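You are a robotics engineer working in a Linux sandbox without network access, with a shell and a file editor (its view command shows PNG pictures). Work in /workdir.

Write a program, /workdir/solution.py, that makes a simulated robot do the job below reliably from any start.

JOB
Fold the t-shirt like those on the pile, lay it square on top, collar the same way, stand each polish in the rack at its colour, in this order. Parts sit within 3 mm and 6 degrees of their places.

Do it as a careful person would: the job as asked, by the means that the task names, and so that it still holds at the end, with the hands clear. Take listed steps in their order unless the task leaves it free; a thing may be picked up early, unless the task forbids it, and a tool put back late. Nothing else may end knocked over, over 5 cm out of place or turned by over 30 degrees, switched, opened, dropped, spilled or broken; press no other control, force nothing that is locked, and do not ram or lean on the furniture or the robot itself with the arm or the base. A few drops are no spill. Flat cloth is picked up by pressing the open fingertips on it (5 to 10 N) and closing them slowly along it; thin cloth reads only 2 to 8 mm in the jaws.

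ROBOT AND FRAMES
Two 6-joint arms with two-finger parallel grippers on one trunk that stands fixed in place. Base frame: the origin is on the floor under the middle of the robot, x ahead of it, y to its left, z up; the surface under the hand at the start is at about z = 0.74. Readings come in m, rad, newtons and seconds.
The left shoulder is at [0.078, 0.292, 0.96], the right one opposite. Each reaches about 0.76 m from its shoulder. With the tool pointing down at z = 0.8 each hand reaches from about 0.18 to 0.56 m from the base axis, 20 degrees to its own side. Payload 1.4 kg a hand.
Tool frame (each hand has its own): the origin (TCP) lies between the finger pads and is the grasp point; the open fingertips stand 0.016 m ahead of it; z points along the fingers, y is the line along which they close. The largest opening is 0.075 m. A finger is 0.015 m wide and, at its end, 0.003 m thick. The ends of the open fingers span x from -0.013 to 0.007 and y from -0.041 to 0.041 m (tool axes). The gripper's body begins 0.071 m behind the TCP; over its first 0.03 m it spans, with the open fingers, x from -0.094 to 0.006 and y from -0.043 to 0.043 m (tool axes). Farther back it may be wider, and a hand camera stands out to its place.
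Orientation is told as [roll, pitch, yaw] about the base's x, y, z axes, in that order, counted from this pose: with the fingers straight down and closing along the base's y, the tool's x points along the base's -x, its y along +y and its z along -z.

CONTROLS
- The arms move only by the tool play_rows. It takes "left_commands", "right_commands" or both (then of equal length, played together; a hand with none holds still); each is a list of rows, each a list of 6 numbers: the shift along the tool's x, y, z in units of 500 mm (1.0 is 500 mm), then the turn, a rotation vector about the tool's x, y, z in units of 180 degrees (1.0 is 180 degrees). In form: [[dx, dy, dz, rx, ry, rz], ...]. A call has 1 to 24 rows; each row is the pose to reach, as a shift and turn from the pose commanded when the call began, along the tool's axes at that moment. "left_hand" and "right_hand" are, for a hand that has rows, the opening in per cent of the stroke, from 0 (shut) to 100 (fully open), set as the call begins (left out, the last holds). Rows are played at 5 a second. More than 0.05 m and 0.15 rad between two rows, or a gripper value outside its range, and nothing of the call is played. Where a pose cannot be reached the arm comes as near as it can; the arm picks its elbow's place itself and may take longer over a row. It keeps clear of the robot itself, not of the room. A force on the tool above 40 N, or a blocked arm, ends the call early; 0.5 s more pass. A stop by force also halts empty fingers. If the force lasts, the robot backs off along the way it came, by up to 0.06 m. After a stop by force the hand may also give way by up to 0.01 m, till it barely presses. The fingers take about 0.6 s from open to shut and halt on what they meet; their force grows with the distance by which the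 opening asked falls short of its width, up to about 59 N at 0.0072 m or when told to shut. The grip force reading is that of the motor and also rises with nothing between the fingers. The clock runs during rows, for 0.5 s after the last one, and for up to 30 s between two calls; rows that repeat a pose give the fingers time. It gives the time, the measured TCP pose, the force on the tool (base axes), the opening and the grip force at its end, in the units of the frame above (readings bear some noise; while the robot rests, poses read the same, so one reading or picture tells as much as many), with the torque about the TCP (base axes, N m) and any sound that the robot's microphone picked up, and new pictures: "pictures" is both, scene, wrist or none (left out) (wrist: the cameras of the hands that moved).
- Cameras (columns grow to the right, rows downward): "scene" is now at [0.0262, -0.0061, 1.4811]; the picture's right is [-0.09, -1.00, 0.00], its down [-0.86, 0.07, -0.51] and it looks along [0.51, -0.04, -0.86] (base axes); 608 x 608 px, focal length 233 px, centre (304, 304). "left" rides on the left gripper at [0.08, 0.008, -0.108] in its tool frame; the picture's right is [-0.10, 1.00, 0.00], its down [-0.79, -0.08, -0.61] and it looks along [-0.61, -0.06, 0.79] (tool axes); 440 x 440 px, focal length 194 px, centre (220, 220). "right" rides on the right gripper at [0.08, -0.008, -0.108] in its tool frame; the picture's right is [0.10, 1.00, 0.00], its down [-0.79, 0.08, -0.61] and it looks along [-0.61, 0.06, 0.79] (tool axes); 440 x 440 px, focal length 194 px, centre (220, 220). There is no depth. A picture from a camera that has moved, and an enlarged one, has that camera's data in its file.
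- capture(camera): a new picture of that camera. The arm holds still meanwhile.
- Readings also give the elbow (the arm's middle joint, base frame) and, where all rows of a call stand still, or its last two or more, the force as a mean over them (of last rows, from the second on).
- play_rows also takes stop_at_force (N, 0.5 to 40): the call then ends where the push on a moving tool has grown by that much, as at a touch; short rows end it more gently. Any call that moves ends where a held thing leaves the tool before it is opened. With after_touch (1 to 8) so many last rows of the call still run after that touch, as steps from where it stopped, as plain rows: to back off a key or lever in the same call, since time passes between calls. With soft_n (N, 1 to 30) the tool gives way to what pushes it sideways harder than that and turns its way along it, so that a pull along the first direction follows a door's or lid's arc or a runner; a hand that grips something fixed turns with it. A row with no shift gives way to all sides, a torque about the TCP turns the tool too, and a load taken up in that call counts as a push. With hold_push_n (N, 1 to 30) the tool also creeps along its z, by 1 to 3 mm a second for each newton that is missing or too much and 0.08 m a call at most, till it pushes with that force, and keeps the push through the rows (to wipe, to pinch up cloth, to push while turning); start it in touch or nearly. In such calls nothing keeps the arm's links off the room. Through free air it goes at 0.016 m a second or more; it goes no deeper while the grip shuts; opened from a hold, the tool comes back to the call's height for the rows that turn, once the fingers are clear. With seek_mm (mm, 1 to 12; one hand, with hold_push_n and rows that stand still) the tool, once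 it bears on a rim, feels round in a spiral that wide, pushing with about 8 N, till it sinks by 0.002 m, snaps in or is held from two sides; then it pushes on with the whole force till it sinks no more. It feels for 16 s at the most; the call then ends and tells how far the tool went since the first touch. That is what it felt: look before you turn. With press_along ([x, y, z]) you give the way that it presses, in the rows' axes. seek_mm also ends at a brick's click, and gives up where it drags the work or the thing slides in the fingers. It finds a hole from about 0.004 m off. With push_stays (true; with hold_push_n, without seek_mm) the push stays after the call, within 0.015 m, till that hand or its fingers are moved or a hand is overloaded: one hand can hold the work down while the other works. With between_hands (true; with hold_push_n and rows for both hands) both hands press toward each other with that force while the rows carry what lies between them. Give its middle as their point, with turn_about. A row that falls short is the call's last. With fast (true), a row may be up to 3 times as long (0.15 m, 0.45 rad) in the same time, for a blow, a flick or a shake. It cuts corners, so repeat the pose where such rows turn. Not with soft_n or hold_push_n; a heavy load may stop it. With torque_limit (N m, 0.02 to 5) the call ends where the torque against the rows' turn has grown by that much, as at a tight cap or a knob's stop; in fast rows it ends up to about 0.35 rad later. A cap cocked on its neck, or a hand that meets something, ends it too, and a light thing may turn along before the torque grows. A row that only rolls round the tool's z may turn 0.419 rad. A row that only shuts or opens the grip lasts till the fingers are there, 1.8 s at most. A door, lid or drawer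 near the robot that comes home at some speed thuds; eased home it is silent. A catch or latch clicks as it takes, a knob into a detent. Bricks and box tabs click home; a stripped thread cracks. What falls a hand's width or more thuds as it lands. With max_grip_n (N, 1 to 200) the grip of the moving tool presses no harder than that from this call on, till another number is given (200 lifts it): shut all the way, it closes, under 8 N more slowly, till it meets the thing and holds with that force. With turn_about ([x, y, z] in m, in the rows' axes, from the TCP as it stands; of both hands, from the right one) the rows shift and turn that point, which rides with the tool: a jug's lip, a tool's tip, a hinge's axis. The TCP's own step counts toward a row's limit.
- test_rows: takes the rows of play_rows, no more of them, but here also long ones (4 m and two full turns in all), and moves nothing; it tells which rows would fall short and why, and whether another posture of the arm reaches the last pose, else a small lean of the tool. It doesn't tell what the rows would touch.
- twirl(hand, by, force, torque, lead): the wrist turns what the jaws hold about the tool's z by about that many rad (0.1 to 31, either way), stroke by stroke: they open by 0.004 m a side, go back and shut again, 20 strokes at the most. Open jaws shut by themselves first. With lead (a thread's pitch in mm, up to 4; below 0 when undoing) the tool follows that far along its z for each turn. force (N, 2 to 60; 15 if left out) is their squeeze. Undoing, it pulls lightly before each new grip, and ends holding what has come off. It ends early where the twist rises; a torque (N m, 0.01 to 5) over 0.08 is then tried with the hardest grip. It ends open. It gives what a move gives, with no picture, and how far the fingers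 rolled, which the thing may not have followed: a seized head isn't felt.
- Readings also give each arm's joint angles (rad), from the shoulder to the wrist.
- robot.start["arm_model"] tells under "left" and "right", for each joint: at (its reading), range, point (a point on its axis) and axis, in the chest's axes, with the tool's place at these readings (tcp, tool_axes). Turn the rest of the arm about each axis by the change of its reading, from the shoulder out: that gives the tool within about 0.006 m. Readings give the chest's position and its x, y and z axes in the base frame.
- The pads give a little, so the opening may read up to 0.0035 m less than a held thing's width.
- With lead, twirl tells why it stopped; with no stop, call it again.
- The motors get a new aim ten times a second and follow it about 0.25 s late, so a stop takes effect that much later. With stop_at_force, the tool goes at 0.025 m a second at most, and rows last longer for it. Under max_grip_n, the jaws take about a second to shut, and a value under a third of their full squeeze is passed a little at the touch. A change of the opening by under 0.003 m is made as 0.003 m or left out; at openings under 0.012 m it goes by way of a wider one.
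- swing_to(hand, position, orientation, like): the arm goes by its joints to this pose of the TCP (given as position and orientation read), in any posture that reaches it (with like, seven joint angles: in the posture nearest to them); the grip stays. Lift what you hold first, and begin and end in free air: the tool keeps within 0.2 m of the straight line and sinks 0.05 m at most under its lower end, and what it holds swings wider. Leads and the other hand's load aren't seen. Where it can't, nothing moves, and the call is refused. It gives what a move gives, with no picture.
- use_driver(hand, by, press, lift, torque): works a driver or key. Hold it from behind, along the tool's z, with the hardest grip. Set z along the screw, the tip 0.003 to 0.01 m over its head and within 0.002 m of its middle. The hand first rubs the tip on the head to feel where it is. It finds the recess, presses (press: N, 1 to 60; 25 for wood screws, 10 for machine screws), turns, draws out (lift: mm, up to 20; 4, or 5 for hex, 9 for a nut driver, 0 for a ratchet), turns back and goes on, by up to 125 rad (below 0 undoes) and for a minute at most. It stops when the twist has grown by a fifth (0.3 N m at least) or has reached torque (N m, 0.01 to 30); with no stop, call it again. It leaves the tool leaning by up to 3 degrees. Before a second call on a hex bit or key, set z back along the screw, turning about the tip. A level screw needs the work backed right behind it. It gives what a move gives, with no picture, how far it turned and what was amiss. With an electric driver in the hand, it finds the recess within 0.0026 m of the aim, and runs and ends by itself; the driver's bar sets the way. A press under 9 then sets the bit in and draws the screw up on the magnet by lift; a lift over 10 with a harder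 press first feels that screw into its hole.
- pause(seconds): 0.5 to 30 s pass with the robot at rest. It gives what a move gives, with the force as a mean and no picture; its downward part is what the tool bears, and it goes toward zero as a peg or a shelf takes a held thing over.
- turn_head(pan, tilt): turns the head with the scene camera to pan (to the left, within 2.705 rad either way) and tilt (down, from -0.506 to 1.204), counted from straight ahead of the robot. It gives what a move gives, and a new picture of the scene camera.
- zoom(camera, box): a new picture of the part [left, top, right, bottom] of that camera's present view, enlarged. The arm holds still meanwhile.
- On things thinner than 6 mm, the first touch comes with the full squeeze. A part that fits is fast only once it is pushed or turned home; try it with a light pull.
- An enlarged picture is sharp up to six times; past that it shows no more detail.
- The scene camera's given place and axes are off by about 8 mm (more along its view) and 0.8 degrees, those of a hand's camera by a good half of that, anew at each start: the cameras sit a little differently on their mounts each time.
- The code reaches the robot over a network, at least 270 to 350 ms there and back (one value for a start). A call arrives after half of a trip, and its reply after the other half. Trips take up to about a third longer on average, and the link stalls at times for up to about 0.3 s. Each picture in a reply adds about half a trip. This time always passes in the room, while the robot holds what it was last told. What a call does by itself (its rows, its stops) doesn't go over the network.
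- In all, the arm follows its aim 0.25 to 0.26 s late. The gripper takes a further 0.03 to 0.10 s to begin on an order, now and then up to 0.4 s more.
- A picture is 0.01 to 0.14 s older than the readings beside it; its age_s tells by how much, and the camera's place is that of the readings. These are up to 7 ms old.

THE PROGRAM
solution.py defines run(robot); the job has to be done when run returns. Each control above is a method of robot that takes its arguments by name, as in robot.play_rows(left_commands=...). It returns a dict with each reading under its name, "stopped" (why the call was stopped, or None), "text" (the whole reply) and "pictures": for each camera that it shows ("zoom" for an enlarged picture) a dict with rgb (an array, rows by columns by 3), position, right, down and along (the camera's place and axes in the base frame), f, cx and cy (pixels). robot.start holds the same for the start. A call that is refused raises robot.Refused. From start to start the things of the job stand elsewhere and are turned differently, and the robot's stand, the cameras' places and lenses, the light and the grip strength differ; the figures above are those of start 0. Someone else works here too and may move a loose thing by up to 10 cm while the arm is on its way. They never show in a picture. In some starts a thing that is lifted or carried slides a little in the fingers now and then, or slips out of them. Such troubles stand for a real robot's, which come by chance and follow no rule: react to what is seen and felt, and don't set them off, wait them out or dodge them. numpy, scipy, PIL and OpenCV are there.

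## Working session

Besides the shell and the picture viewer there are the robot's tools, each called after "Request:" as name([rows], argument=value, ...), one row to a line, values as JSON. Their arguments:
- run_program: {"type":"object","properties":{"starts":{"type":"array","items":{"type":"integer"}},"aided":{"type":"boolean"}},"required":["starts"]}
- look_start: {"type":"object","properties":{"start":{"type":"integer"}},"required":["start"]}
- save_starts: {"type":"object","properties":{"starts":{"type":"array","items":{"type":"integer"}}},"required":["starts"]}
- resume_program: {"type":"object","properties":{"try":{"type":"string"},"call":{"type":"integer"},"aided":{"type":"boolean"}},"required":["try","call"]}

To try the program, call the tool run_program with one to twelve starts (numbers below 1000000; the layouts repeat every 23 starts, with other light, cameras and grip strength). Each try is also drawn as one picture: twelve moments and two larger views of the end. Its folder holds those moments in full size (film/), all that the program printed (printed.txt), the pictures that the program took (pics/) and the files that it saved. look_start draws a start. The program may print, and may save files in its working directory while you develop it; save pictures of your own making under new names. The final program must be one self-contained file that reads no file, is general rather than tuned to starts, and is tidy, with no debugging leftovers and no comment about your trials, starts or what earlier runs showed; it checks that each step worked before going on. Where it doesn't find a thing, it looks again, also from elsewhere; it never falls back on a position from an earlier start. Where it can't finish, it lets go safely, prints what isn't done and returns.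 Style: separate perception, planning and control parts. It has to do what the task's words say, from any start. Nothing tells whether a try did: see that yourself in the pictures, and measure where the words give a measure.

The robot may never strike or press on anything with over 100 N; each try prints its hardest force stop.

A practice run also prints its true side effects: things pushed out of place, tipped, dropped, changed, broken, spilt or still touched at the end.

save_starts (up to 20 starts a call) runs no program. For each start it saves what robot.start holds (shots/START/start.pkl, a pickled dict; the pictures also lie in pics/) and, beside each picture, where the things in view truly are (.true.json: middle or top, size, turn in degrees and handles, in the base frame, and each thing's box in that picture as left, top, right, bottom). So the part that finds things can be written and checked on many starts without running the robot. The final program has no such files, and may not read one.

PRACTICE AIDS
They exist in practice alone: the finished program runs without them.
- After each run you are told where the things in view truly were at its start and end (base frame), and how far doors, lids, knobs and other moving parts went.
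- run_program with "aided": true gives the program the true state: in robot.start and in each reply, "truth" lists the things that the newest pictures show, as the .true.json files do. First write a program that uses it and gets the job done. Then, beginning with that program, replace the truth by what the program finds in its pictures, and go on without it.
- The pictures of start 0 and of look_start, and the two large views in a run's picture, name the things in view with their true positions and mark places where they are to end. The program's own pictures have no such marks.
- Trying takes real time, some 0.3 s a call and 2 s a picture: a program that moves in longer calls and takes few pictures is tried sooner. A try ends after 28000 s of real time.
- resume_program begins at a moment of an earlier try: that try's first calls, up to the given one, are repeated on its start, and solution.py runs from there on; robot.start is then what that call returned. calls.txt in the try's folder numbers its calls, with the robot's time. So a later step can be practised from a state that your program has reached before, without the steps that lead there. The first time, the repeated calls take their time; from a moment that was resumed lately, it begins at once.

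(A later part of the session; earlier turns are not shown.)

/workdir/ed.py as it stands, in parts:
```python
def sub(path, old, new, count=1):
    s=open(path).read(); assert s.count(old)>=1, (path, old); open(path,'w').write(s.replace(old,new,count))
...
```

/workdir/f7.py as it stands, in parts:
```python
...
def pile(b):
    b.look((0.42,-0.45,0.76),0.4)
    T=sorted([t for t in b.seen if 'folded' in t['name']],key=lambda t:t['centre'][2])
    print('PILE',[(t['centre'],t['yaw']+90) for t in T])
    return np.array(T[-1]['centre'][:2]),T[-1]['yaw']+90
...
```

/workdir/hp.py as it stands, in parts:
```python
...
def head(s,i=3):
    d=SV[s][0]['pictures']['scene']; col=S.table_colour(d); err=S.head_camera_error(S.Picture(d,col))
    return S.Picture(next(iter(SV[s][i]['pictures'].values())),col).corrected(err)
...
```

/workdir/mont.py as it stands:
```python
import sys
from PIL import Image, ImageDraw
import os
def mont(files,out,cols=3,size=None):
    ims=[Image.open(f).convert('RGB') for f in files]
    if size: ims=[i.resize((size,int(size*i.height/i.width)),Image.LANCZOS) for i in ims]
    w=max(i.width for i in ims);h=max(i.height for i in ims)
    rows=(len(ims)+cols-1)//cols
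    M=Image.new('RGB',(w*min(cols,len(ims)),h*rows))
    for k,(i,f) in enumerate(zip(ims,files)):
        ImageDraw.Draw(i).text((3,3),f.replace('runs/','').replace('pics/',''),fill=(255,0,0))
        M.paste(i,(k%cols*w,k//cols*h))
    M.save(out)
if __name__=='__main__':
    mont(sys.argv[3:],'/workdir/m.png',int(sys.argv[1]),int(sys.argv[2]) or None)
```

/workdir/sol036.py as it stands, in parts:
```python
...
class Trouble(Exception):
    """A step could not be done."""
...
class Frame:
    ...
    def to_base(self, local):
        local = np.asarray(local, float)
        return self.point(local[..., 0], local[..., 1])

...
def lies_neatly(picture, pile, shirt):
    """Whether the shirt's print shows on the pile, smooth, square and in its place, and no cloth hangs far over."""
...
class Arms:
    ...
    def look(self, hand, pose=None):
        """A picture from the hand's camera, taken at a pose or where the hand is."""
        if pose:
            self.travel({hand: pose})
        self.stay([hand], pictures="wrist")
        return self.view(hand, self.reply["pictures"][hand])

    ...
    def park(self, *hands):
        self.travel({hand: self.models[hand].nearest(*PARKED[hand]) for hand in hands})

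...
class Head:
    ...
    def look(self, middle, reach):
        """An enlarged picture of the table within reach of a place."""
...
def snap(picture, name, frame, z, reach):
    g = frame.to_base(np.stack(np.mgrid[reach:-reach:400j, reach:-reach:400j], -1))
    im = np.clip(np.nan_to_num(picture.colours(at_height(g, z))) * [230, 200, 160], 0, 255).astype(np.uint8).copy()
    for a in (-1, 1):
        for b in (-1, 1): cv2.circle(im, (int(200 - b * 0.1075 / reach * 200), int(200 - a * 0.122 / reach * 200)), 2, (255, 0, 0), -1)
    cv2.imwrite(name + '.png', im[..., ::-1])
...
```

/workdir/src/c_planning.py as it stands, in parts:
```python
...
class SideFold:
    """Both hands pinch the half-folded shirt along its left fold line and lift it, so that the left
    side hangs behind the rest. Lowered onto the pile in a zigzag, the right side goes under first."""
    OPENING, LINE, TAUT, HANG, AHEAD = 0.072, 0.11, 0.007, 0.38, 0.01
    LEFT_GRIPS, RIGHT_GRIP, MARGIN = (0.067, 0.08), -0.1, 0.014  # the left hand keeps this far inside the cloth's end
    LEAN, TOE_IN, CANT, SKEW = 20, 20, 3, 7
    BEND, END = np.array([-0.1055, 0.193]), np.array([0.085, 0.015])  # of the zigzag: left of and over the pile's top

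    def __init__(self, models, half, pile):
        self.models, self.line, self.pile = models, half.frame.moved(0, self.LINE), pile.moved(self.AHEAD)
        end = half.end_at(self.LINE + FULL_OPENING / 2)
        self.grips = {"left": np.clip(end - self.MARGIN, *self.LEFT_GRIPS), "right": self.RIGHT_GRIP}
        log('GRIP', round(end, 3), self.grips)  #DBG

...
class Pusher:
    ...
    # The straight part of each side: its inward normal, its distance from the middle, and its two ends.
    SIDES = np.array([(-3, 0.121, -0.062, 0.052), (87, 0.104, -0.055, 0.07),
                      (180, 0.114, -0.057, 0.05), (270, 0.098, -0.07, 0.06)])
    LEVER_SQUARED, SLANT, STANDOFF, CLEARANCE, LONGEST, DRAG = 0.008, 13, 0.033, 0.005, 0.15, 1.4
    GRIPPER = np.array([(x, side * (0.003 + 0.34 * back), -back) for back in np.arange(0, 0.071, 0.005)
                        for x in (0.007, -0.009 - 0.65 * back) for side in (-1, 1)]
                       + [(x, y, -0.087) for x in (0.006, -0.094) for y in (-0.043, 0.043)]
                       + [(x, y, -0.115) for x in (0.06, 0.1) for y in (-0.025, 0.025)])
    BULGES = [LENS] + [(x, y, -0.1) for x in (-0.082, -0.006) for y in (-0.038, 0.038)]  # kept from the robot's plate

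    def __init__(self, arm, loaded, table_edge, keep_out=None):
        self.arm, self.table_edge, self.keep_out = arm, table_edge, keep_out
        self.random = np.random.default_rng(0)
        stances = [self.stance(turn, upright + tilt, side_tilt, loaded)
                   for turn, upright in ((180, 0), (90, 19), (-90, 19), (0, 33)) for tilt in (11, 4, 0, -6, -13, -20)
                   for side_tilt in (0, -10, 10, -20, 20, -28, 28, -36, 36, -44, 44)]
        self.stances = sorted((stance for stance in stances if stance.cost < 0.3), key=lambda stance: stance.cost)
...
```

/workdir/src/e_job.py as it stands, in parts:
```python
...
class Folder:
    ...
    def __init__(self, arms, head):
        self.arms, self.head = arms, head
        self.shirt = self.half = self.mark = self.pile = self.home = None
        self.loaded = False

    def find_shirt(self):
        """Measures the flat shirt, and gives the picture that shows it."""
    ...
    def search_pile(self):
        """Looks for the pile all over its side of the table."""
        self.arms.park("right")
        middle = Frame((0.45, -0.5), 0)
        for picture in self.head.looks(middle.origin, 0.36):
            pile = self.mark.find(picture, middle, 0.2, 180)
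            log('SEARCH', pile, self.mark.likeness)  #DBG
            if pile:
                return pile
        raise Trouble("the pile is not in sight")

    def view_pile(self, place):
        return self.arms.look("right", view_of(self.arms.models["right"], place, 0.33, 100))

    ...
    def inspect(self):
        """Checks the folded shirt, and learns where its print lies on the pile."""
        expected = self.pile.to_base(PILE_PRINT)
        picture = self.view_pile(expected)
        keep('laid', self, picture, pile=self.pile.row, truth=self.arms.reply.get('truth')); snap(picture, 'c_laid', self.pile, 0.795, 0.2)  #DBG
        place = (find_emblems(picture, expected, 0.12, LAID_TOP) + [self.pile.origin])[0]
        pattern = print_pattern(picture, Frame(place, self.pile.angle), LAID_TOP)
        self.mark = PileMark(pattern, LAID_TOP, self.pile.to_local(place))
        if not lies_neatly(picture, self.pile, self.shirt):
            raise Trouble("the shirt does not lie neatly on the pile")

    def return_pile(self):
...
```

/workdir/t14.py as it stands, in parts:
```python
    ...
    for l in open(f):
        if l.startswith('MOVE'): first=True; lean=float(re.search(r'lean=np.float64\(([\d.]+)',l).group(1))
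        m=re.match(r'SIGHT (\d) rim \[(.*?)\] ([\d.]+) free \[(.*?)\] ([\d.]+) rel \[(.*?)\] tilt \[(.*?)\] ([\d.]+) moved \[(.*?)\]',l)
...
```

View /workdir/m.png

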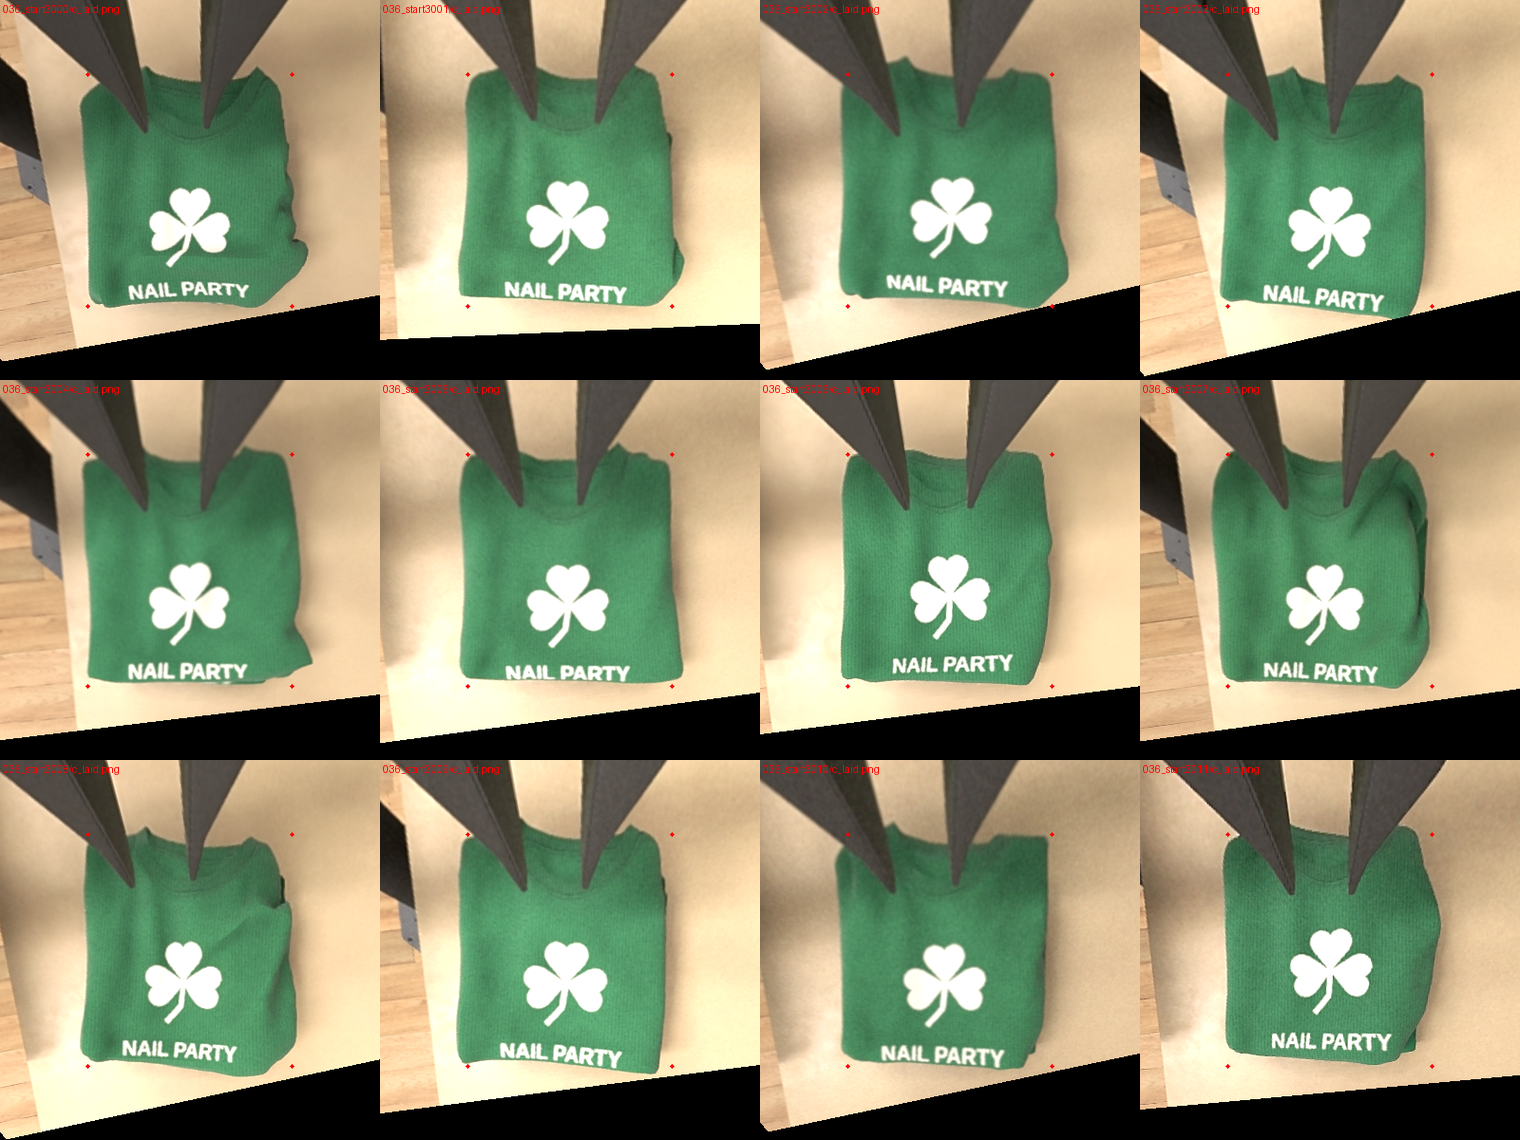

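```bash
cd /workdir && python3 - <<'E'
from ed import *
sub('src/c_planning.py','LEAN, TOE_IN, CANT, SKEW = 20, 20, 3, 7','LEAN, TOE_IN, CANT, SKEW = 20, 20, 3, 4')
sub('src/c_planning.py','for x in (-0.082, -0.006) for y in (-0.038, 0.038)]','for x in (-0.086, -0.002) for y in (-0.042, 0.042)]')
sub('src/e_job.py','''        self.loaded = False

''','''        self.loaded = self.neat = False

''')
sub('src/e_job.py','''        if not lies_neatly(picture, self.pile, self.shirt):
            raise Trouble("the shirt does not lie neatly on the pile")
''','''        self.neat = lies_neatly(picture, self.pile, self.shirt)
        if not self.neat:
            raise Trouble("the shirt does not lie neatly on the pile")
''')
sub('src/e_job.py','''        self.arms.park("right")
        snap(self.head.look(self.pile.origin, 0.23), 'd_end', self.pile, 0.795, 0.2)  #DBG
        if miss > 2:
            raise Trouble("the pile did not get back to its place")
''','''        picture = self.view_pile(self.pile.to_base(self.mark.offset))
        self.arms.park("right")
        snap(picture, 'd_top', self.pile, 0.795, 0.2); snap(self.head.look(self.pile.origin, 0.23), 'd_end', self.pile, 0.795, 0.2)  #DBG
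        if miss > 2:
            raise Trouble("the pile did not get back to its place")
        if self.neat and not lies_neatly(picture, self.pile, self.shirt):
            raise Trouble("the shirt has shifted on the pile")
''')
E
./mk.sh x12.py && time python3 fake.py 2 3 21 && time python3 t51.py solution 1
```

```text
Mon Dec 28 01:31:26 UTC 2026
start 2
Done: getting ready.
Done: making room for the shirt.
Done: folding the shirt onto the pile.
Done: leaving the pile in its place.
Done: standing the polishes in the rack.
  time 286
start 3
Done: getting ready.
Done: making room for the shirt.
Done: folding the shirt onto the pile.
Done: leaving the pile in its place.
Done: standing the polishes in the rack.
  time 303
start 21
Done: getting ready.
Done: making room for the shirt.
Done: folding the shirt onto the pile.
Done: leaving the pile in its place.
Done: standing the polishes in the rack.
  time 261
0 [ 0.47 -0.57  6.  ] 0.23 87c 87c -3o (0.1) | 180o 270c 270c (0.7) [52. 56.] 16
1 [  0.43  -0.57 -12.1 ] 0.18 87c 87c -3o -3o (0.1) | 180o -3o 270c 270o (0.9) [29. 67.] 20
2 [ 0.42 -0.56 -3.  ] 0.23 87c 87c -3o (0.6) | 180o 270c 270o (0.8) [18. 45.] 16
3 [ 0.44 -0.6  -5.4 ] 0.23 87c 87c -3o (0.6) | 180o 270c 270o 87c 270o (0.6) [31. 74.] 17
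4 [  0.43  -0.62 -14.2 ] 0.18 87c 87c -3o (0.5) | 180o 270c 270o (0.6) [85. 82.] 16
5 [  0.46  -0.58 -28.7 ] 0.18 87c 87c (1.0) | -3o 270c 270c 270c (0.6) [103.  52.] 9
6 [  0.4   -0.56 -17.  ] 0.18 87c 87c -3o -3o 180o (0.2) | 180o 270c 270o (0.9) [63. 40.] 30
7 [ 0.4  -0.56 23.3 ] 0.18 87c -3o (0.5) | 180o 270c (0.3) [45. 57.] 18
8 [ 0.44 -0.62  2.7 ] 0.23 87c 87c -3o (0.2) | 180o 270c 270c (0.5) [16. 76.] 17
9 [  0.52  -0.58 -18.7 ] 0.23 87c 87c 87c (1.0) | -3o 270c 270c 270c -3c (0.5) [65. 52.] 11
10 [ 0.45 -0.49  8.5 ] 0.23 87c 87c -3o (0.7) | 180o -3o 270c -3c (0.7) [ 2. 66.] 17
11 [ 0.49 -0.57 31.3 ] 0.18 -3c 270c 87c 87c 87c 87c (0.6) | 180o -3o 270c 270c 270c (0.7) [53. 66.] 18
12 [ 0.4  -0.56  3.3 ] 0.18 87c 87c -3o (0.7) | 180o 270c (1.0) [53. 45.] 18
13 [ 0.43 -0.49  4.2 ] 0.23 87c -3o -3o 180o (0.4) | 180o 270c (0.4) [46. 78.] 18
14 [ 0.51 -0.56 -9.1 ] 0.23 87c 87c -3o (0.3) | -3o 270c 270o (1.0) [89. 67.] 12
15 [  0.41  -0.54 -12.6 ] 0.18 87c 87c -3o (0.5) | 180o 270c 270o (0.9) [70. 44.] 19
16 [  0.39  -0.53 -11.6 ] 0.18 87o -3o 87o (0.3) | 180o 270c (0.3) [69. 44.] 15
17 [ 0.48 -0.57  3.  ] 0.23 87c 87c -3o (0.5) | 180o 270c 270c (0.6) [56. 60.] 17
18 [ 0.41 -0.54  4.1 ] 0.18 87c 87c -3o (0.8) | 180o 270c (0.7) [64. 41.] 16
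19 [ 0.44 -0.55 10.3 ] 0.23 87c 87c -3o (0.3) | 180o 270c 270c (0.4) [15. 66.] 17
20 [ 0.4  -0.54  5.2 ] 0.18 87c -3o (0.8) | 180o 270c 87c 270o (0.7) [46. 50.] 19
21 [ 0.35 -0.5  -0.8 ] 0.18 87o -3c 180o -3o (0.2) | 180o 270c (0.2) [33. 59.] 22
22 [ 0.44 -0.56 -3.2 ] 0.18 87c 87c -3o (0.8) | 180o -3o 270c 270o (0.4) [28. 59.] 23
[3.2174 3.2174]
real	0m50.457s
user	1m6.986s
sys	0m10.099s

real	6m44.410s
user	9m27.360s
sys	1m34.061s
```

```bash
cd /workdir && cp -r src src_037 && cp solution.py sol037.py
```

```text
(no output)
```

Request:
run_program(starts=[3012,3013,3014,3015,3016,3017,3018,3019,3020,3021,3022,3023])

```text
start 3012: the program ran to its end; ended at 573 s after 249 calls; force stops 0; side effects: none; picture: runs/037_start3012/film.png
truly, at the start (base frame, m): green t-shirt middle [0.474, -0.14, 0.742], its own corners (two of the hem, then the upper outer ends) [[0.214, 0.042, 0.742], [0.214, -0.322, 0.743], [0.601, -0.414, 0.743], [0.601, 0.134, 0.743]], the middle of its top edge [0.698, -0.14, 0.742], 100% lying open; party rack middle [0.689, 0.252, 0.75], turned 78.0 degrees; party polish middle [0.376, 0.147, 0.766], turned -157.0 degrees; party polish middle [0.434, 0.32, 0.766], turned -172.0 degrees; party polish middle [0.265, 0.225, 0.766], turned -72.0 degrees; party polish middle [0.53, 0.247, 0.766], turned -96.0 degrees; party polish middle [0.465, 0.232, 0.766], turned -165.0 degrees
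truly, at the end (base frame, m): green t-shirt middle [0.456, -0.553, 0.795], its own corners (two of the hem, then the upper outer ends) [[0.557, -0.507, 0.783], [0.545, -0.561, 0.783], [0.475, -0.532, 0.782], [0.478, -0.58, 0.8]], the middle of its top edge [0.576, -0.564, 0.787], 28% lying open; party rack middle [0.674, 0.255, 0.75], turned 79.0 degrees; party polish middle [0.634, 0.212, 0.776], turned -128.0 degrees; party polish middle [0.644, 0.261, 0.776], turned -180.0 degrees; party polish middle [0.653, 0.31, 0.776], turned 10.0 degrees; party polish middle [0.691, 0.226, 0.776], turned -96.0 degrees; party polish middle [0.7, 0.275, 0.776], turned -169.0 degrees; folded green t-shirt middle [0.461, -0.555, 0.771], turned -96.0 degrees; folded green t-shirt middle [0.462, -0.561, 0.75], turned -97.0 degrees
Done: getting ready.
Done: making room for the shirt.
Done: folding the shirt onto the pile.
Done: leaving the pile in its place.
Done: standing the polishes in the rack.

start 3013: the program ran to its end; ended at 633 s after 294 calls; force stops 0; side effects: none; picture: runs/037_start3013/film.png
truly, at the start (base frame, m): green t-shirt middle [0.524, -0.14, 0.742], its own corners (two of the hem, then the upper outer ends) [[0.264, 0.042, 0.742], [0.264, -0.322, 0.743], [0.651, -0.414, 0.743], [0.651, 0.134, 0.743]], the middle of its top edge [0.748, -0.14, 0.742], 100% lying open; party rack middle [0.665, 0.279, 0.75], turned -38.0 degrees; party polish middle [0.597, 0.154, 0.766], turned -81.0 degrees; party polish middle [0.514, 0.343, 0.766], turned 145.0 degrees; party polish middle [0.514, 0.15, 0.766], turned -52.0 degrees; party polish middle [0.415, 0.123, 0.766], turned -143.0 degrees; party polish middle [0.452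, 0.228, 0.766], turned 179.0 degrees
truly, at the end (base frame, m): green t-shirt middle [0.465, -0.558, 0.796], its own corners (two of the hem, then the upper outer ends) [[0.563, -0.53, 0.783], [0.562, -0.57, 0.783], [0.472, -0.521, 0.782], [0.497, -0.59, 0.802]], the middle of its top edge [0.595, -0.565, 0.783], 27% lying open; party rack middle [0.648, 0.28, 0.75], turned -37.0 degrees; party polish middle [0.626, 0.335, 0.776], turned -64.0 degrees; party polish middle [0.666, 0.305, 0.776], turned 140.0 degrees; party polish middle [0.706, 0.275, 0.776], turned -35.0 degrees; party polish middle [0.615, 0.278, 0.776], turned -121.0 degrees; party polish middle [0.655, 0.248, 0.776], turned -175.0 degrees; folded green t-shirt middle [0.482, -0.563, 0.771], turned -86.0 degrees; folded green t-shirt middle [0.493, -0.563, 0.75], turned -83.0 degrees
Done: getting ready.
Done: making room for the shirt.
Done: folding the shirt onto the pile.
Done: leaving the pile in its place.
Done: standing the polishes in the rack.

start 3014: the program ran to its end; ended at 564 s after 246 calls; force stops 0; side effects: none; picture: runs/037_start3014/film.png
truly, at the start (base frame, m): green t-shirt middle [0.474, -0.14, 0.742], its own corners (two of the hem, then the upper outer ends) [[0.214, 0.042, 0.742], [0.214, -0.322, 0.743], [0.601, -0.415, 0.743], [0.601, 0.134, 0.743]], the middle of its top edge [0.698, -0.14, 0.742], 100% lying open; party rack middle [0.635, 0.263, 0.75], turned -119.0 degrees; party polish middle [0.43, 0.134, 0.766], turned -119.0 degrees; party polish middle [0.46, 0.405, 0.766], turned -133.0 degrees; party polish middle [0.395, 0.313, 0.766], turned 53.0 degrees; party polish middle [0.4, 0.182, 0.766], turned -104.0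 degrees; party polish middle [0.423, 0.23, 0.766], turned 84.0 degrees
truly, at the end (base frame, m): green t-shirt middle [0.421, -0.561, 0.794], its own corners (two of the hem, then the upper outer ends) [[0.545, -0.55, 0.783], [0.514, -0.612, 0.783], [0.445, -0.52, 0.782], [0.441, -0.606, 0.795]], the middle of its top edge [0.537, -0.598, 0.79], 27% lying open; party rack middle [0.626, 0.265, 0.75], turned -120.0 degrees; party polish middle [0.678, 0.292, 0.776], turned -59.0 degrees; party polish middle [0.652, 0.249, 0.776], turned -154.0 degrees; party polish middle [0.627, 0.206, 0.776], turned 42.0 degrees; party polish middle [0.62, 0.297, 0.776], turned -127.0 degrees; party polish middle [0.595, 0.254, 0.776], turned 89.0 degrees; folded green t-shirt middle [0.428, -0.566, 0.771], turned -104.0 degrees; folded green t-shirt middle [0.429, -0.572, 0.75], turned -106.0 degrees
Done: getting ready.
Done: making room for the shirt.
Done: folding the shirt onto the pile.
Done: leaving the pile in its place.
Done: standing the polishes in the rack.

start 3015: the program ran to its end; ended at 630 s after 285 calls; force stops 0; side effects: none; picture: runs/037_start3015/film.png
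truly, at the start (base frame, m): green t-shirt middle [0.524, -0.14, 0.742], its own corners (two of the hem, then the upper outer ends) [[0.264, 0.042, 0.742], [0.264, -0.322, 0.743], [0.651, -0.415, 0.743], [0.651, 0.134, 0.743]], the middle of its top edge [0.748, -0.14, 0.742], 100% lying open; party rack middle [0.618, 0.291, 0.75], turned 122.0 degrees; party polish middle [0.403, 0.13, 0.766], turned -125.0 degrees; party polish middle [0.461, 0.251, 0.766], turned -101.0 degrees; party polish middle [0.411, 0.31, 0.766], turned 132.0 degrees; party polish middle [0.454, 0.127, 0.766], turned 166.0 degrees; party polish middle [0.299, 0.149, 0.766], turned 95.0 degrees
truly, at the end (base frame, m): green t-shirt middle [0.415, -0.556, 0.794], its own corners (two of the hem, then the upper outer ends) [[0.532, -0.519, 0.783], [0.509, -0.574, 0.783], [0.415, -0.514, 0.782], [0.463, -0.588, 0.791]], the middle of its top edge [0.536, -0.573, 0.784], 28% lying open; party rack middle [0.611, 0.291, 0.75], turned 121.0 degrees; party polish middle [0.611, 0.232, 0.776], turned -129.0 degrees; party polish middle [0.585, 0.275, 0.776], turned -87.0 degrees; party polish middle [0.559, 0.317, 0.776], turned 142.0 degrees; party polish middle [0.641, 0.28, 0.776], turned -173.0 degrees; party polish middle [0.616, 0.323, 0.776], turned 146.0 degrees; folded green t-shirt middle [0.42, -0.56, 0.771], turned -94.0 degrees; folded green t-shirt middle [0.421, -0.564, 0.75], turned -94.0 degrees
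Done: getting ready.
Done: making room for the shirt.
Done: folding the shirt onto the pile.
Done: leaving the pile in its place.
Done: standing the polishes in the rack.

start 3016: the program ran to its end; ended at 624 s after 278 calls; force stops 0; side effects: none; picture: runs/037_start3016/film.png
truly, at the start (base frame, m): green t-shirt middle [0.524, -0.19, 0.742], its own corners (two of the hem, then the upper outer ends) [[0.264, -0.008, 0.742], [0.264, -0.372, 0.743], [0.651, -0.465, 0.743], [0.651, 0.084, 0.743]], the middle of its top edge [0.748, -0.19, 0.742], 100% lying open; party rack middle [0.646, 0.189, 0.75], turned -76.0 degrees; party polish middle [0.464, 0.069, 0.766], turned 118.0 degrees; party polish middle [0.522, 0.242, 0.766], turned 92.0 degrees; party polish middle [0.411, 0.251, 0.766], turned 106.0 degrees; party polish middle [0.507, 0.193, 0.766], turned -79.0 degrees; party polish middle [0.322, 0.104, 0.766], turned -50.0 degrees
truly, at the end (base frame, m): green t-shirt middle [0.425, -0.583, 0.796], its own corners (two of the hem, then the upper outer ends) [[0.533, -0.552, 0.783], [0.497, -0.582, 0.783], [0.429, -0.562, 0.782], [0.475, -0.613, 0.799]], the middle of its top edge [0.541, -0.633, 0.786], 27% lying open; party rack middle [0.629, 0.191, 0.75], turned -78.0 degrees; party polish middle [0.649, 0.246, 0.776], turned 141.0 degrees; party polish middle [0.66, 0.198, 0.776], turned 20.0 degrees; party polish middle [0.67, 0.149, 0.776], turned 93.0 degrees; party polish middle [0.603, 0.212, 0.776], turned -75.0 degrees; party polish middle [0.613, 0.163, 0.776], turned -7.0 degrees; folded green t-shirt middle [0.441, -0.593, 0.771], turned -98.0 degrees; folded green t-shirt middle [0.442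, -0.601, 0.75], turned -99.0 degrees
Done: getting ready.
Done: making room for the shirt.
Done: folding the shirt onto the pile.
Done: leaving the pile in its place.
Done: standing the polishes in the rack.

start 3017: the program ran to its end; ended at 621 s after 276 calls; force stops 0; side effects: none; picture: runs/037_start3017/film.png
truly, at the start (base frame, m): green t-shirt middle [0.474, -0.19, 0.742], its own corners (two of the hem, then the upper outer ends) [[0.214, -0.008, 0.742], [0.214, -0.372, 0.743], [0.601, -0.465, 0.743], [0.601, 0.084, 0.743]], the middle of its top edge [0.698, -0.19, 0.742], 100% lying open; party rack middle [0.582, 0.183, 0.75], turned -103.0 degrees; party polish middle [0.456, 0.105, 0.766], turned 20.0 degrees; party polish middle [0.439, 0.251, 0.766], turned 99.0 degrees; party polish middle [0.379, 0.299, 0.766], turned -127.0 degrees; party polish middle [0.391, 0.199, 0.766], turned 173.0 degrees; party polish middle [0.296, 0.147, 0.766], turned 142.0 degrees
truly, at the end (base frame, m): green t-shirt middle [0.421, -0.605, 0.793], its own corners (two of the hem, then the upper outer ends) [[0.53, -0.609, 0.783], [0.516, -0.663, 0.783], [0.455, -0.572, 0.782], [0.436, -0.65, 0.791]], the middle of its top edge [0.542, -0.647, 0.783], 29% lying open; party rack middle [0.574, 0.185, 0.75], turned -103.0 degrees; party polish middle [0.615, 0.227, 0.776], turned 37.0 degrees; party polish middle [0.604, 0.178, 0.776], turned 93.0 degrees; party polish middle [0.593, 0.13, 0.776], turned -144.0 degrees; party polish middle [0.56, 0.214, 0.776], turned -180.0 degrees; party polish middle [0.548, 0.165, 0.776], turned 171.0 degrees; folded green t-shirt middle [0.437, -0.612, 0.771], turned -107.0 degrees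; folded green t-shirt middle [0.437, -0.619, 0.75], turned -108.0 degrees
Done: getting ready.
Done: making room for the shirt.
Done: folding the shirt onto the pile.
Done: leaving the pile in its place.
Done: standing the polishes in the rack.

start 3018: the program ran to its end; ended at 713 s after 326 calls; force stops 0; side effects: none; picture: runs/037_start3018/film.png
truly, at the start (base frame, m): green t-shirt middle [0.474, -0.14, 0.742], its own corners (two of the hem, then the upper outer ends) [[0.214, 0.042, 0.742], [0.214, -0.322, 0.743], [0.601, -0.415, 0.743], [0.601, 0.134, 0.743]], the middle of its top edge [0.698, -0.14, 0.742], 100% lying open; party rack middle [0.706, 0.308, 0.75], turned 113.0 degrees; party polish middle [0.354, 0.146, 0.766], turned -64.0 degrees; party polish middle [0.568, 0.283, 0.766], turned 169.0 degrees; party polish middle [0.23, 0.141, 0.766], turned 128.0 degrees; party polish middle [0.492, 0.351, 0.766], turned 132.0 degrees; party polish middle [0.48, 0.203, 0.766], turned 23.0 degrees
truly, at the end (base frame, m): green t-shirt middle [0.46, -0.578, 0.794], its own corners (two of the hem, then the upper outer ends) [[0.581, -0.587, 0.787], [0.539, -0.636, 0.783], [0.49, -0.554, 0.782], [0.485, -0.626, 0.8]], the middle of its top edge [0.563, -0.641, 0.785], 28% lying open; party rack middle [0.686, 0.309, 0.75], turned 112.0 degrees; party polish middle [0.676, 0.251, 0.776], turned -27.0 degrees; party polish middle [0.657, 0.297, 0.776], turned 173.0 degrees; party polish middle [0.639, 0.344, 0.776], turned -122.0 degrees; party polish middle [0.715, 0.294, 0.776], turned 117.0 degrees; party polish middle [0.697, 0.34, 0.776], turned 61.0 degrees; folded green t-shirt middle [0.463,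 -0.579, 0.771], turned -116.0 degrees; folded green t-shirt middle [0.462, -0.574, 0.75], turned -118.0 degrees
Done: getting ready.
Done: making room for the shirt.
Done: folding the shirt onto the pile.
Done: leaving the pile in its place.
Done: standing the polishes in the rack.

start 3019: the program ran to its end; ended at 627 s after 285 calls; force stops 0; side effects: none; picture: runs/037_start3019/film.png
truly, at the start (base frame, m): green t-shirt middle [0.474, -0.14, 0.742], its own corners (two of the hem, then the upper outer ends) [[0.214, 0.042, 0.742], [0.214, -0.322, 0.743], [0.601, -0.415, 0.743], [0.601, 0.134, 0.743]], the middle of its top edge [0.698, -0.14, 0.742], 100% lying open; party rack middle [0.658, 0.25, 0.75], turned -2.0 degrees; party polish middle [0.483, 0.172, 0.766], turned 52.0 degrees; party polish middle [0.375, 0.39, 0.766], turned -83.0 degrees; party polish middle [0.322, 0.253, 0.766], turned 37.0 degrees; party polish middle [0.446, 0.102, 0.766], turned 98.0 degrees; party polish middle [0.302, 0.154, 0.766], turned -87.0 degrees
truly, at the end (base frame, m): green t-shirt middle [0.395, -0.554, 0.795], its own corners (two of the hem, then the upper outer ends) [[0.495, -0.554, 0.783], [0.489, -0.635, 0.783], [0.408, -0.512, 0.783], [0.425, -0.576, 0.792]], the middle of its top edge [0.496, -0.605, 0.789], 28% lying open; party rack middle [0.647, 0.251, 0.75], turned 0.0 degrees; party polish middle [0.597, 0.283, 0.776], turned 78.0 degrees; party polish middle [0.647, 0.283, 0.776], turned -101.0 degrees; party polish middle [0.698, 0.282, 0.776], turned 96.0 degrees; party polish middle [0.621, 0.23, 0.776], turned 120.0 degrees; party polish middle [0.672, 0.23, 0.776], turned -60.0 degrees; folded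 green t-shirt middle [0.401, -0.556, 0.771], turned -108.0 degrees; folded green t-shirt middle [0.404, -0.559, 0.75], turned -110.0 degrees
Done: getting ready.
Done: making room for the shirt.
Done: folding the shirt onto the pile.
Done: leaving the pile in its place.
Done: standing the polishes in the rack.

start 3020: the program ran to its end; ended at 601 s after 275 calls; force stops 0; side effects: none; picture: runs/037_start3020/film.png
truly, at the start (base frame, m): green t-shirt middle [0.474, -0.14, 0.742], its own corners (two of the hem, then the upper outer ends) [[0.214, 0.042, 0.742], [0.214, -0.322, 0.743], [0.601, -0.415, 0.743], [0.601, 0.134, 0.743]], the middle of its top edge [0.698, -0.14, 0.742], 100% lying open; party rack middle [0.586, 0.323, 0.75], turned -94.0 degrees; party polish middle [0.423, 0.164, 0.766], turned -18.0 degrees; party polish middle [0.482, 0.243, 0.766], turned -123.0 degrees; party polish middle [0.269, 0.148, 0.766], turned 21.0 degrees; party polish middle [0.353, 0.166, 0.766], turned -58.0 degrees; party polish middle [0.32, 0.108, 0.766], turned -174.0 degrees
truly, at the end (base frame, m): green t-shirt middle [0.399, -0.556, 0.796], its own corners (two of the hem, then the upper outer ends) [[0.494, -0.49, 0.783], [0.493, -0.541, 0.783], [0.4, -0.533, 0.783], [0.441, -0.563, 0.806]], the middle of its top edge [0.514, -0.521, 0.787], 27% lying open; party rack middle [0.576, 0.324, 0.75], turned -95.0 degrees; party polish middle [0.61, 0.371, 0.776], turned 8.0 degrees; party polish middle [0.606, 0.322, 0.776], turned -115.0 degrees; party polish middle [0.603, 0.272, 0.776], turned 102.0 degrees; party polish middle [0.557, 0.351, 0.776], turned -29.0 degrees; party polish middle [0.552, 0.301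, 0.776], turned -137.0 degrees; folded green t-shirt middle [0.413, -0.557, 0.771], turned -68.0 degrees; folded green t-shirt middle [0.418, -0.558, 0.75], turned -69.0 degrees
Done: getting ready.
Done: making room for the shirt.
Done: folding the shirt onto the pile.
Done: leaving the pile in its place.
Done: standing the polishes in the rack.

start 3021: the program ran to its end; ended at 711 s after 331 calls; force stops 0; side effects: none; picture: runs/037_start3021/film.png
truly, at the start (base frame, m): green t-shirt middle [0.524, -0.19, 0.742], its own corners (two of the hem, then the upper outer ends) [[0.264, -0.008, 0.742], [0.264, -0.372, 0.743], [0.651, -0.464, 0.743], [0.651, 0.084, 0.743]], the middle of its top edge [0.748, -0.19, 0.742], 100% lying open; party rack middle [0.63, 0.266, 0.75], turned 125.0 degrees; party polish middle [0.51, 0.017, 0.766], turned -118.0 degrees; party polish middle [0.456, 0.251, 0.766], turned -107.0 degrees; party polish middle [0.364, 0.285, 0.766], turned 77.0 degrees; party polish middle [0.504, 0.138, 0.766], turned -107.0 degrees; party polish middle [0.33, 0.127, 0.766], turned 34.0 degrees
truly, at the end (base frame, m): green t-shirt middle [0.437, -0.612, 0.796], its own corners (two of the hem, then the upper outer ends) [[0.54, -0.57, 0.783], [0.525, -0.619, 0.783], [0.462, -0.572, 0.782], [0.461, -0.641, 0.795]], the middle of its top edge [0.561, -0.623, 0.784], 28% lying open; party rack middle [0.619, 0.267, 0.75], turned 124.0 degrees; party polish middle [0.622, 0.209, 0.776], turned -92.0 degrees; party polish middle [0.593, 0.25, 0.776], turned -115.0 degrees; party polish middle [0.566, 0.29, 0.776], turned 89.0 degrees; party polish middle [0.65, 0.258, 0.776], turned -90.0 degrees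; party polish middle [0.622, 0.299, 0.776], turned 38.0 degrees; folded green t-shirt middle [0.442, -0.617, 0.771], turned -93.0 degrees; folded green t-shirt middle [0.449, -0.619, 0.75], turned -91.0 degrees
Done: getting ready.
Done: making room for the shirt.
Done: folding the shirt onto the pile.
Done: leaving the pile in its place.
Done: standing the polishes in the rack.

start 3022: the program ran to its end; ended at 597 s after 273 calls; force stops 1, the hardest at 40 N; side effects: none; picture: runs/037_start3022/film.png
truly, at the start (base frame, m): green t-shirt middle [0.524, -0.14, 0.742], its own corners (two of the hem, then the upper outer ends) [[0.264, 0.042, 0.742], [0.264, -0.322, 0.743], [0.651, -0.414, 0.743], [0.651, 0.134, 0.743]], the middle of its top edge [0.748, -0.14, 0.742], 100% lying open; party rack middle [0.65, 0.244, 0.75], turned -108.0 degrees; party polish middle [0.386, 0.123, 0.766], turned -107.0 degrees; party polish middle [0.456, 0.318, 0.766], turned 63.0 degrees; party polish middle [0.354, 0.316, 0.766], turned -2.0 degrees; party polish middle [0.526, 0.242, 0.766], turned 148.0 degrees; party polish middle [0.423, 0.267, 0.766], turned 16.0 degrees
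truly, at the end (base frame, m): green t-shirt middle [0.518, -0.569, 0.796], its own corners (two of the hem, then the upper outer ends) [[0.633, -0.582, 0.783], [0.606, -0.626, 0.783], [0.553, -0.532, 0.783], [0.546, -0.596, 0.8]], the middle of its top edge [0.619, -0.637, 0.786], 27% lying open; party rack middle [0.639, 0.245, 0.75], turned -108.0 degrees; party polish middle [0.684, 0.283, 0.776], turned -83.0 degrees; party polish middle [0.669, 0.236, 0.776], turned 64.0 degrees; party polish middle [0.654, 0.188, 0.776], turned -16.0 degrees; party polish middle [0.626, 0.275, 0.776], turned 151.0 degrees; party polish middle [0.611, 0.228, 0.776], turned 13.0 degrees; folded green t-shirt middle [0.514, -0.568, 0.771], turned -114.0 degrees; folded green t-shirt middle [0.512, -0.567, 0.75], turned -117.0 degrees
Done: getting ready.
Done: making room for the shirt.
Done: folding the shirt onto the pile.
Done: leaving the pile in its place.
Done: standing the polishes in the rack.

start 3023: the program ran to its end; ended at 557 s after 242 calls; force stops 0; side effects: none; picture: runs/037_start3023/film.png
truly, at the start (base frame, m): green t-shirt middle [0.524, -0.09, 0.742], its own corners (two of the hem, then the upper outer ends) [[0.264, 0.092, 0.742], [0.264, -0.272, 0.743], [0.651, -0.364, 0.743], [0.651, 0.184, 0.743]], the middle of its top edge [0.748, -0.09, 0.742], 100% lying open; party rack middle [0.651, 0.314, 0.75], turned -72.0 degrees; party polish middle [0.467, 0.113, 0.766], turned -75.0 degrees; party polish middle [0.435, 0.194, 0.766], turned 32.0 degrees; party polish middle [0.282, 0.239, 0.766], turned -25.0 degrees; party polish middle [0.524, 0.233, 0.766], turned -41.0 degrees; party polish middle [0.339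, 0.288, 0.766], turned 15.0 degrees
truly, at the end (base frame, m): green t-shirt middle [0.439, -0.479, 0.796], its own corners (two of the hem, then the upper outer ends) [[0.552, -0.419, 0.783], [0.527, -0.473, 0.783], [0.443, -0.445, 0.783], [0.468, -0.51, 0.799]], the middle of its top edge [0.558, -0.487, 0.791], 27% lying open; party rack middle [0.635, 0.315, 0.75], turned -72.0 degrees; party polish middle [0.648, 0.372, 0.776], turned -45.0 degrees; party polish middle [0.664, 0.325, 0.776], turned 52.0 degrees; party polish middle [0.68, 0.278, 0.776], turned 53.0 degrees; party polish middle [0.607, 0.333, 0.776], turned -29.0 degrees; party polish middle [0.622, 0.285, 0.776], turned 16.0 degrees; folded green t-shirt middle [0.447, -0.482, 0.771], turned -86.0 degrees; folded green t-shirt middle [0.468, -0.482, 0.75], turned -91.0 degrees
Done: getting ready.
Done: making room for the shirt.
Not done: folding the shirt onto the pile (the shirt does not lie neatly on the pile).
Done: leaving the pile in its place.
Done: standing the polishes in the rack.
```

```bash
cd /workdir && python3 mont.py 4 380 runs/037_start30{12,13,14,15,16,17,18,19,20,21,22,23}/c_laid.png; cp m.png m0.png;  python3 mont.py 4 380 runs/037_start30{12,13,14,15,16,17,18,19,20,21,22,23}/d_top.png; for d in runs/037_*; do echo $d $(grep -h -E "NEAT|LAYERS|GRIP" $d/log.txt | sed 's/np.float64//g'); done
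```

```text
runs/037_start3012 LAYERS {'left': 1.65, 'right': 1.8} GRIP 0.085 {'left': (0.07135567265091253), 'right': -0.1} LAYERS {'left': 3.23, 'right': 4.11} NEAT [-1. 3.] 2.0 [ 6. 15.] NEAT [0. 4.] 2.1 [7. 7.]
runs/037_start3013 LAYERS {'left': 2.02, 'right': 2.02} GRIP 0.085 {'left': (0.0708577965031091), 'right': -0.1} LAYERS {'left': 4.35, 'right': 4.78} NEAT [-5. 4.] -0.3 [ 9. 14.] NEAT [-4. 6.] -0.0 [ 7. 12.]
runs/037_start3014 LAYERS {'left': 1.89, 'right': 1.78} GRIP 0.103 {'left': (0.08), 'right': -0.1} LAYERS {'left': 3.43, 'right': 3.53} NEAT [-3. 2.] 0.9 [12. 2.] NEAT [-2. 2.] 1.1 [16. 1.]
runs/037_start3015 LAYERS {'left': 2.03, 'right': 2.03} GRIP 0.103 {'left': (0.08), 'right': -0.1} LAYERS {'left': 4.33, 'right': 3.46} NEAT [0. 3.] -2.4 [9. 9.] NEAT [1. 3.] -2.4 [13. 6.]
runs/037_start3016 LAYERS {'left': 1.7, 'right': 1.58} GRIP 0.084 {'left': (0.06964651403850684), 'right': -0.1} LAYERS {'left': 3.0, 'right': 3.39} NEAT [-9. 0.] -3.6 [22. 8.] NEAT [-9. 0.] -3.6 [24. 6.]
runs/037_start3017 LAYERS {'left': 2.0, 'right': 2.18} GRIP 0.082 {'left': (0.06767978480979868), 'right': -0.1} LAYERS {'left': 3.53, 'right': 4.55} NEAT [-6. 2.] 0.2 [6. 6.] NEAT [-6. 2.] 0.3 [5. 6.]
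runs/037_start3018 LAYERS {'left': 1.85, 'right': 4.08} GRIP 0.086 {'left': (0.07242434369344242), 'right': -0.1} LAYERS {'left': 3.83, 'right': 4.74} NEAT [-2. 0.] -2.3 [2. 7.] NEAT [-1. 0.] -2.4 [2. 4.]
runs/037_start3019 LAYERS {'left': 1.93, 'right': 2.03} GRIP 0.09 {'left': (0.07552251319283099), 'right': -0.1} LAYERS {'left': 3.71, 'right': 3.71} NEAT [-6. 1.] -0.5 [2. 4.] NEAT [-6. 2.] -0.3 [7. 7.]
runs/037_start3020 LAYERS {'left': 1.69, 'right': 1.78} GRIP 0.103 {'left': (0.08), 'right': -0.1} LAYERS {'left': 4.2, 'right': 3.35} NEAT [-2. 4.] -1.2 [3. 5.] NEAT [-1. 5.] -1.2 [3. 5.]
runs/037_start3021 LAYERS {'left': 1.77, 'right': 1.71} GRIP 0.109 {'left': (0.08), 'right': -0.1} LAYERS {'left': 3.6, 'right': 3.72} NEAT [10. 1.] 3.2 [-0. 13.] NEAT [10. 1.] 3.0 [4. 7.]
runs/037_start3022 LAYERS {'left': 2.06, 'right': 1.75} GRIP 0.101 {'left': (0.08), 'right': -0.1} LAYERS {'left': 4.03, 'right': 4.01} NEAT [-1. -5.] -2.8 [-3. 8.] NEAT [-2. -5.] -3.0 [3. 5.]
runs/037_start3023 LAYERS {'left': 2.09, 'right': 3.15} GRIP 0.093 {'left': (0.07905194642634154), 'right': -0.1} LAYERS {'left': 4.15, 'right': 3.4} NEAT [-4. 5.] 1.2 [12. 46.]
```

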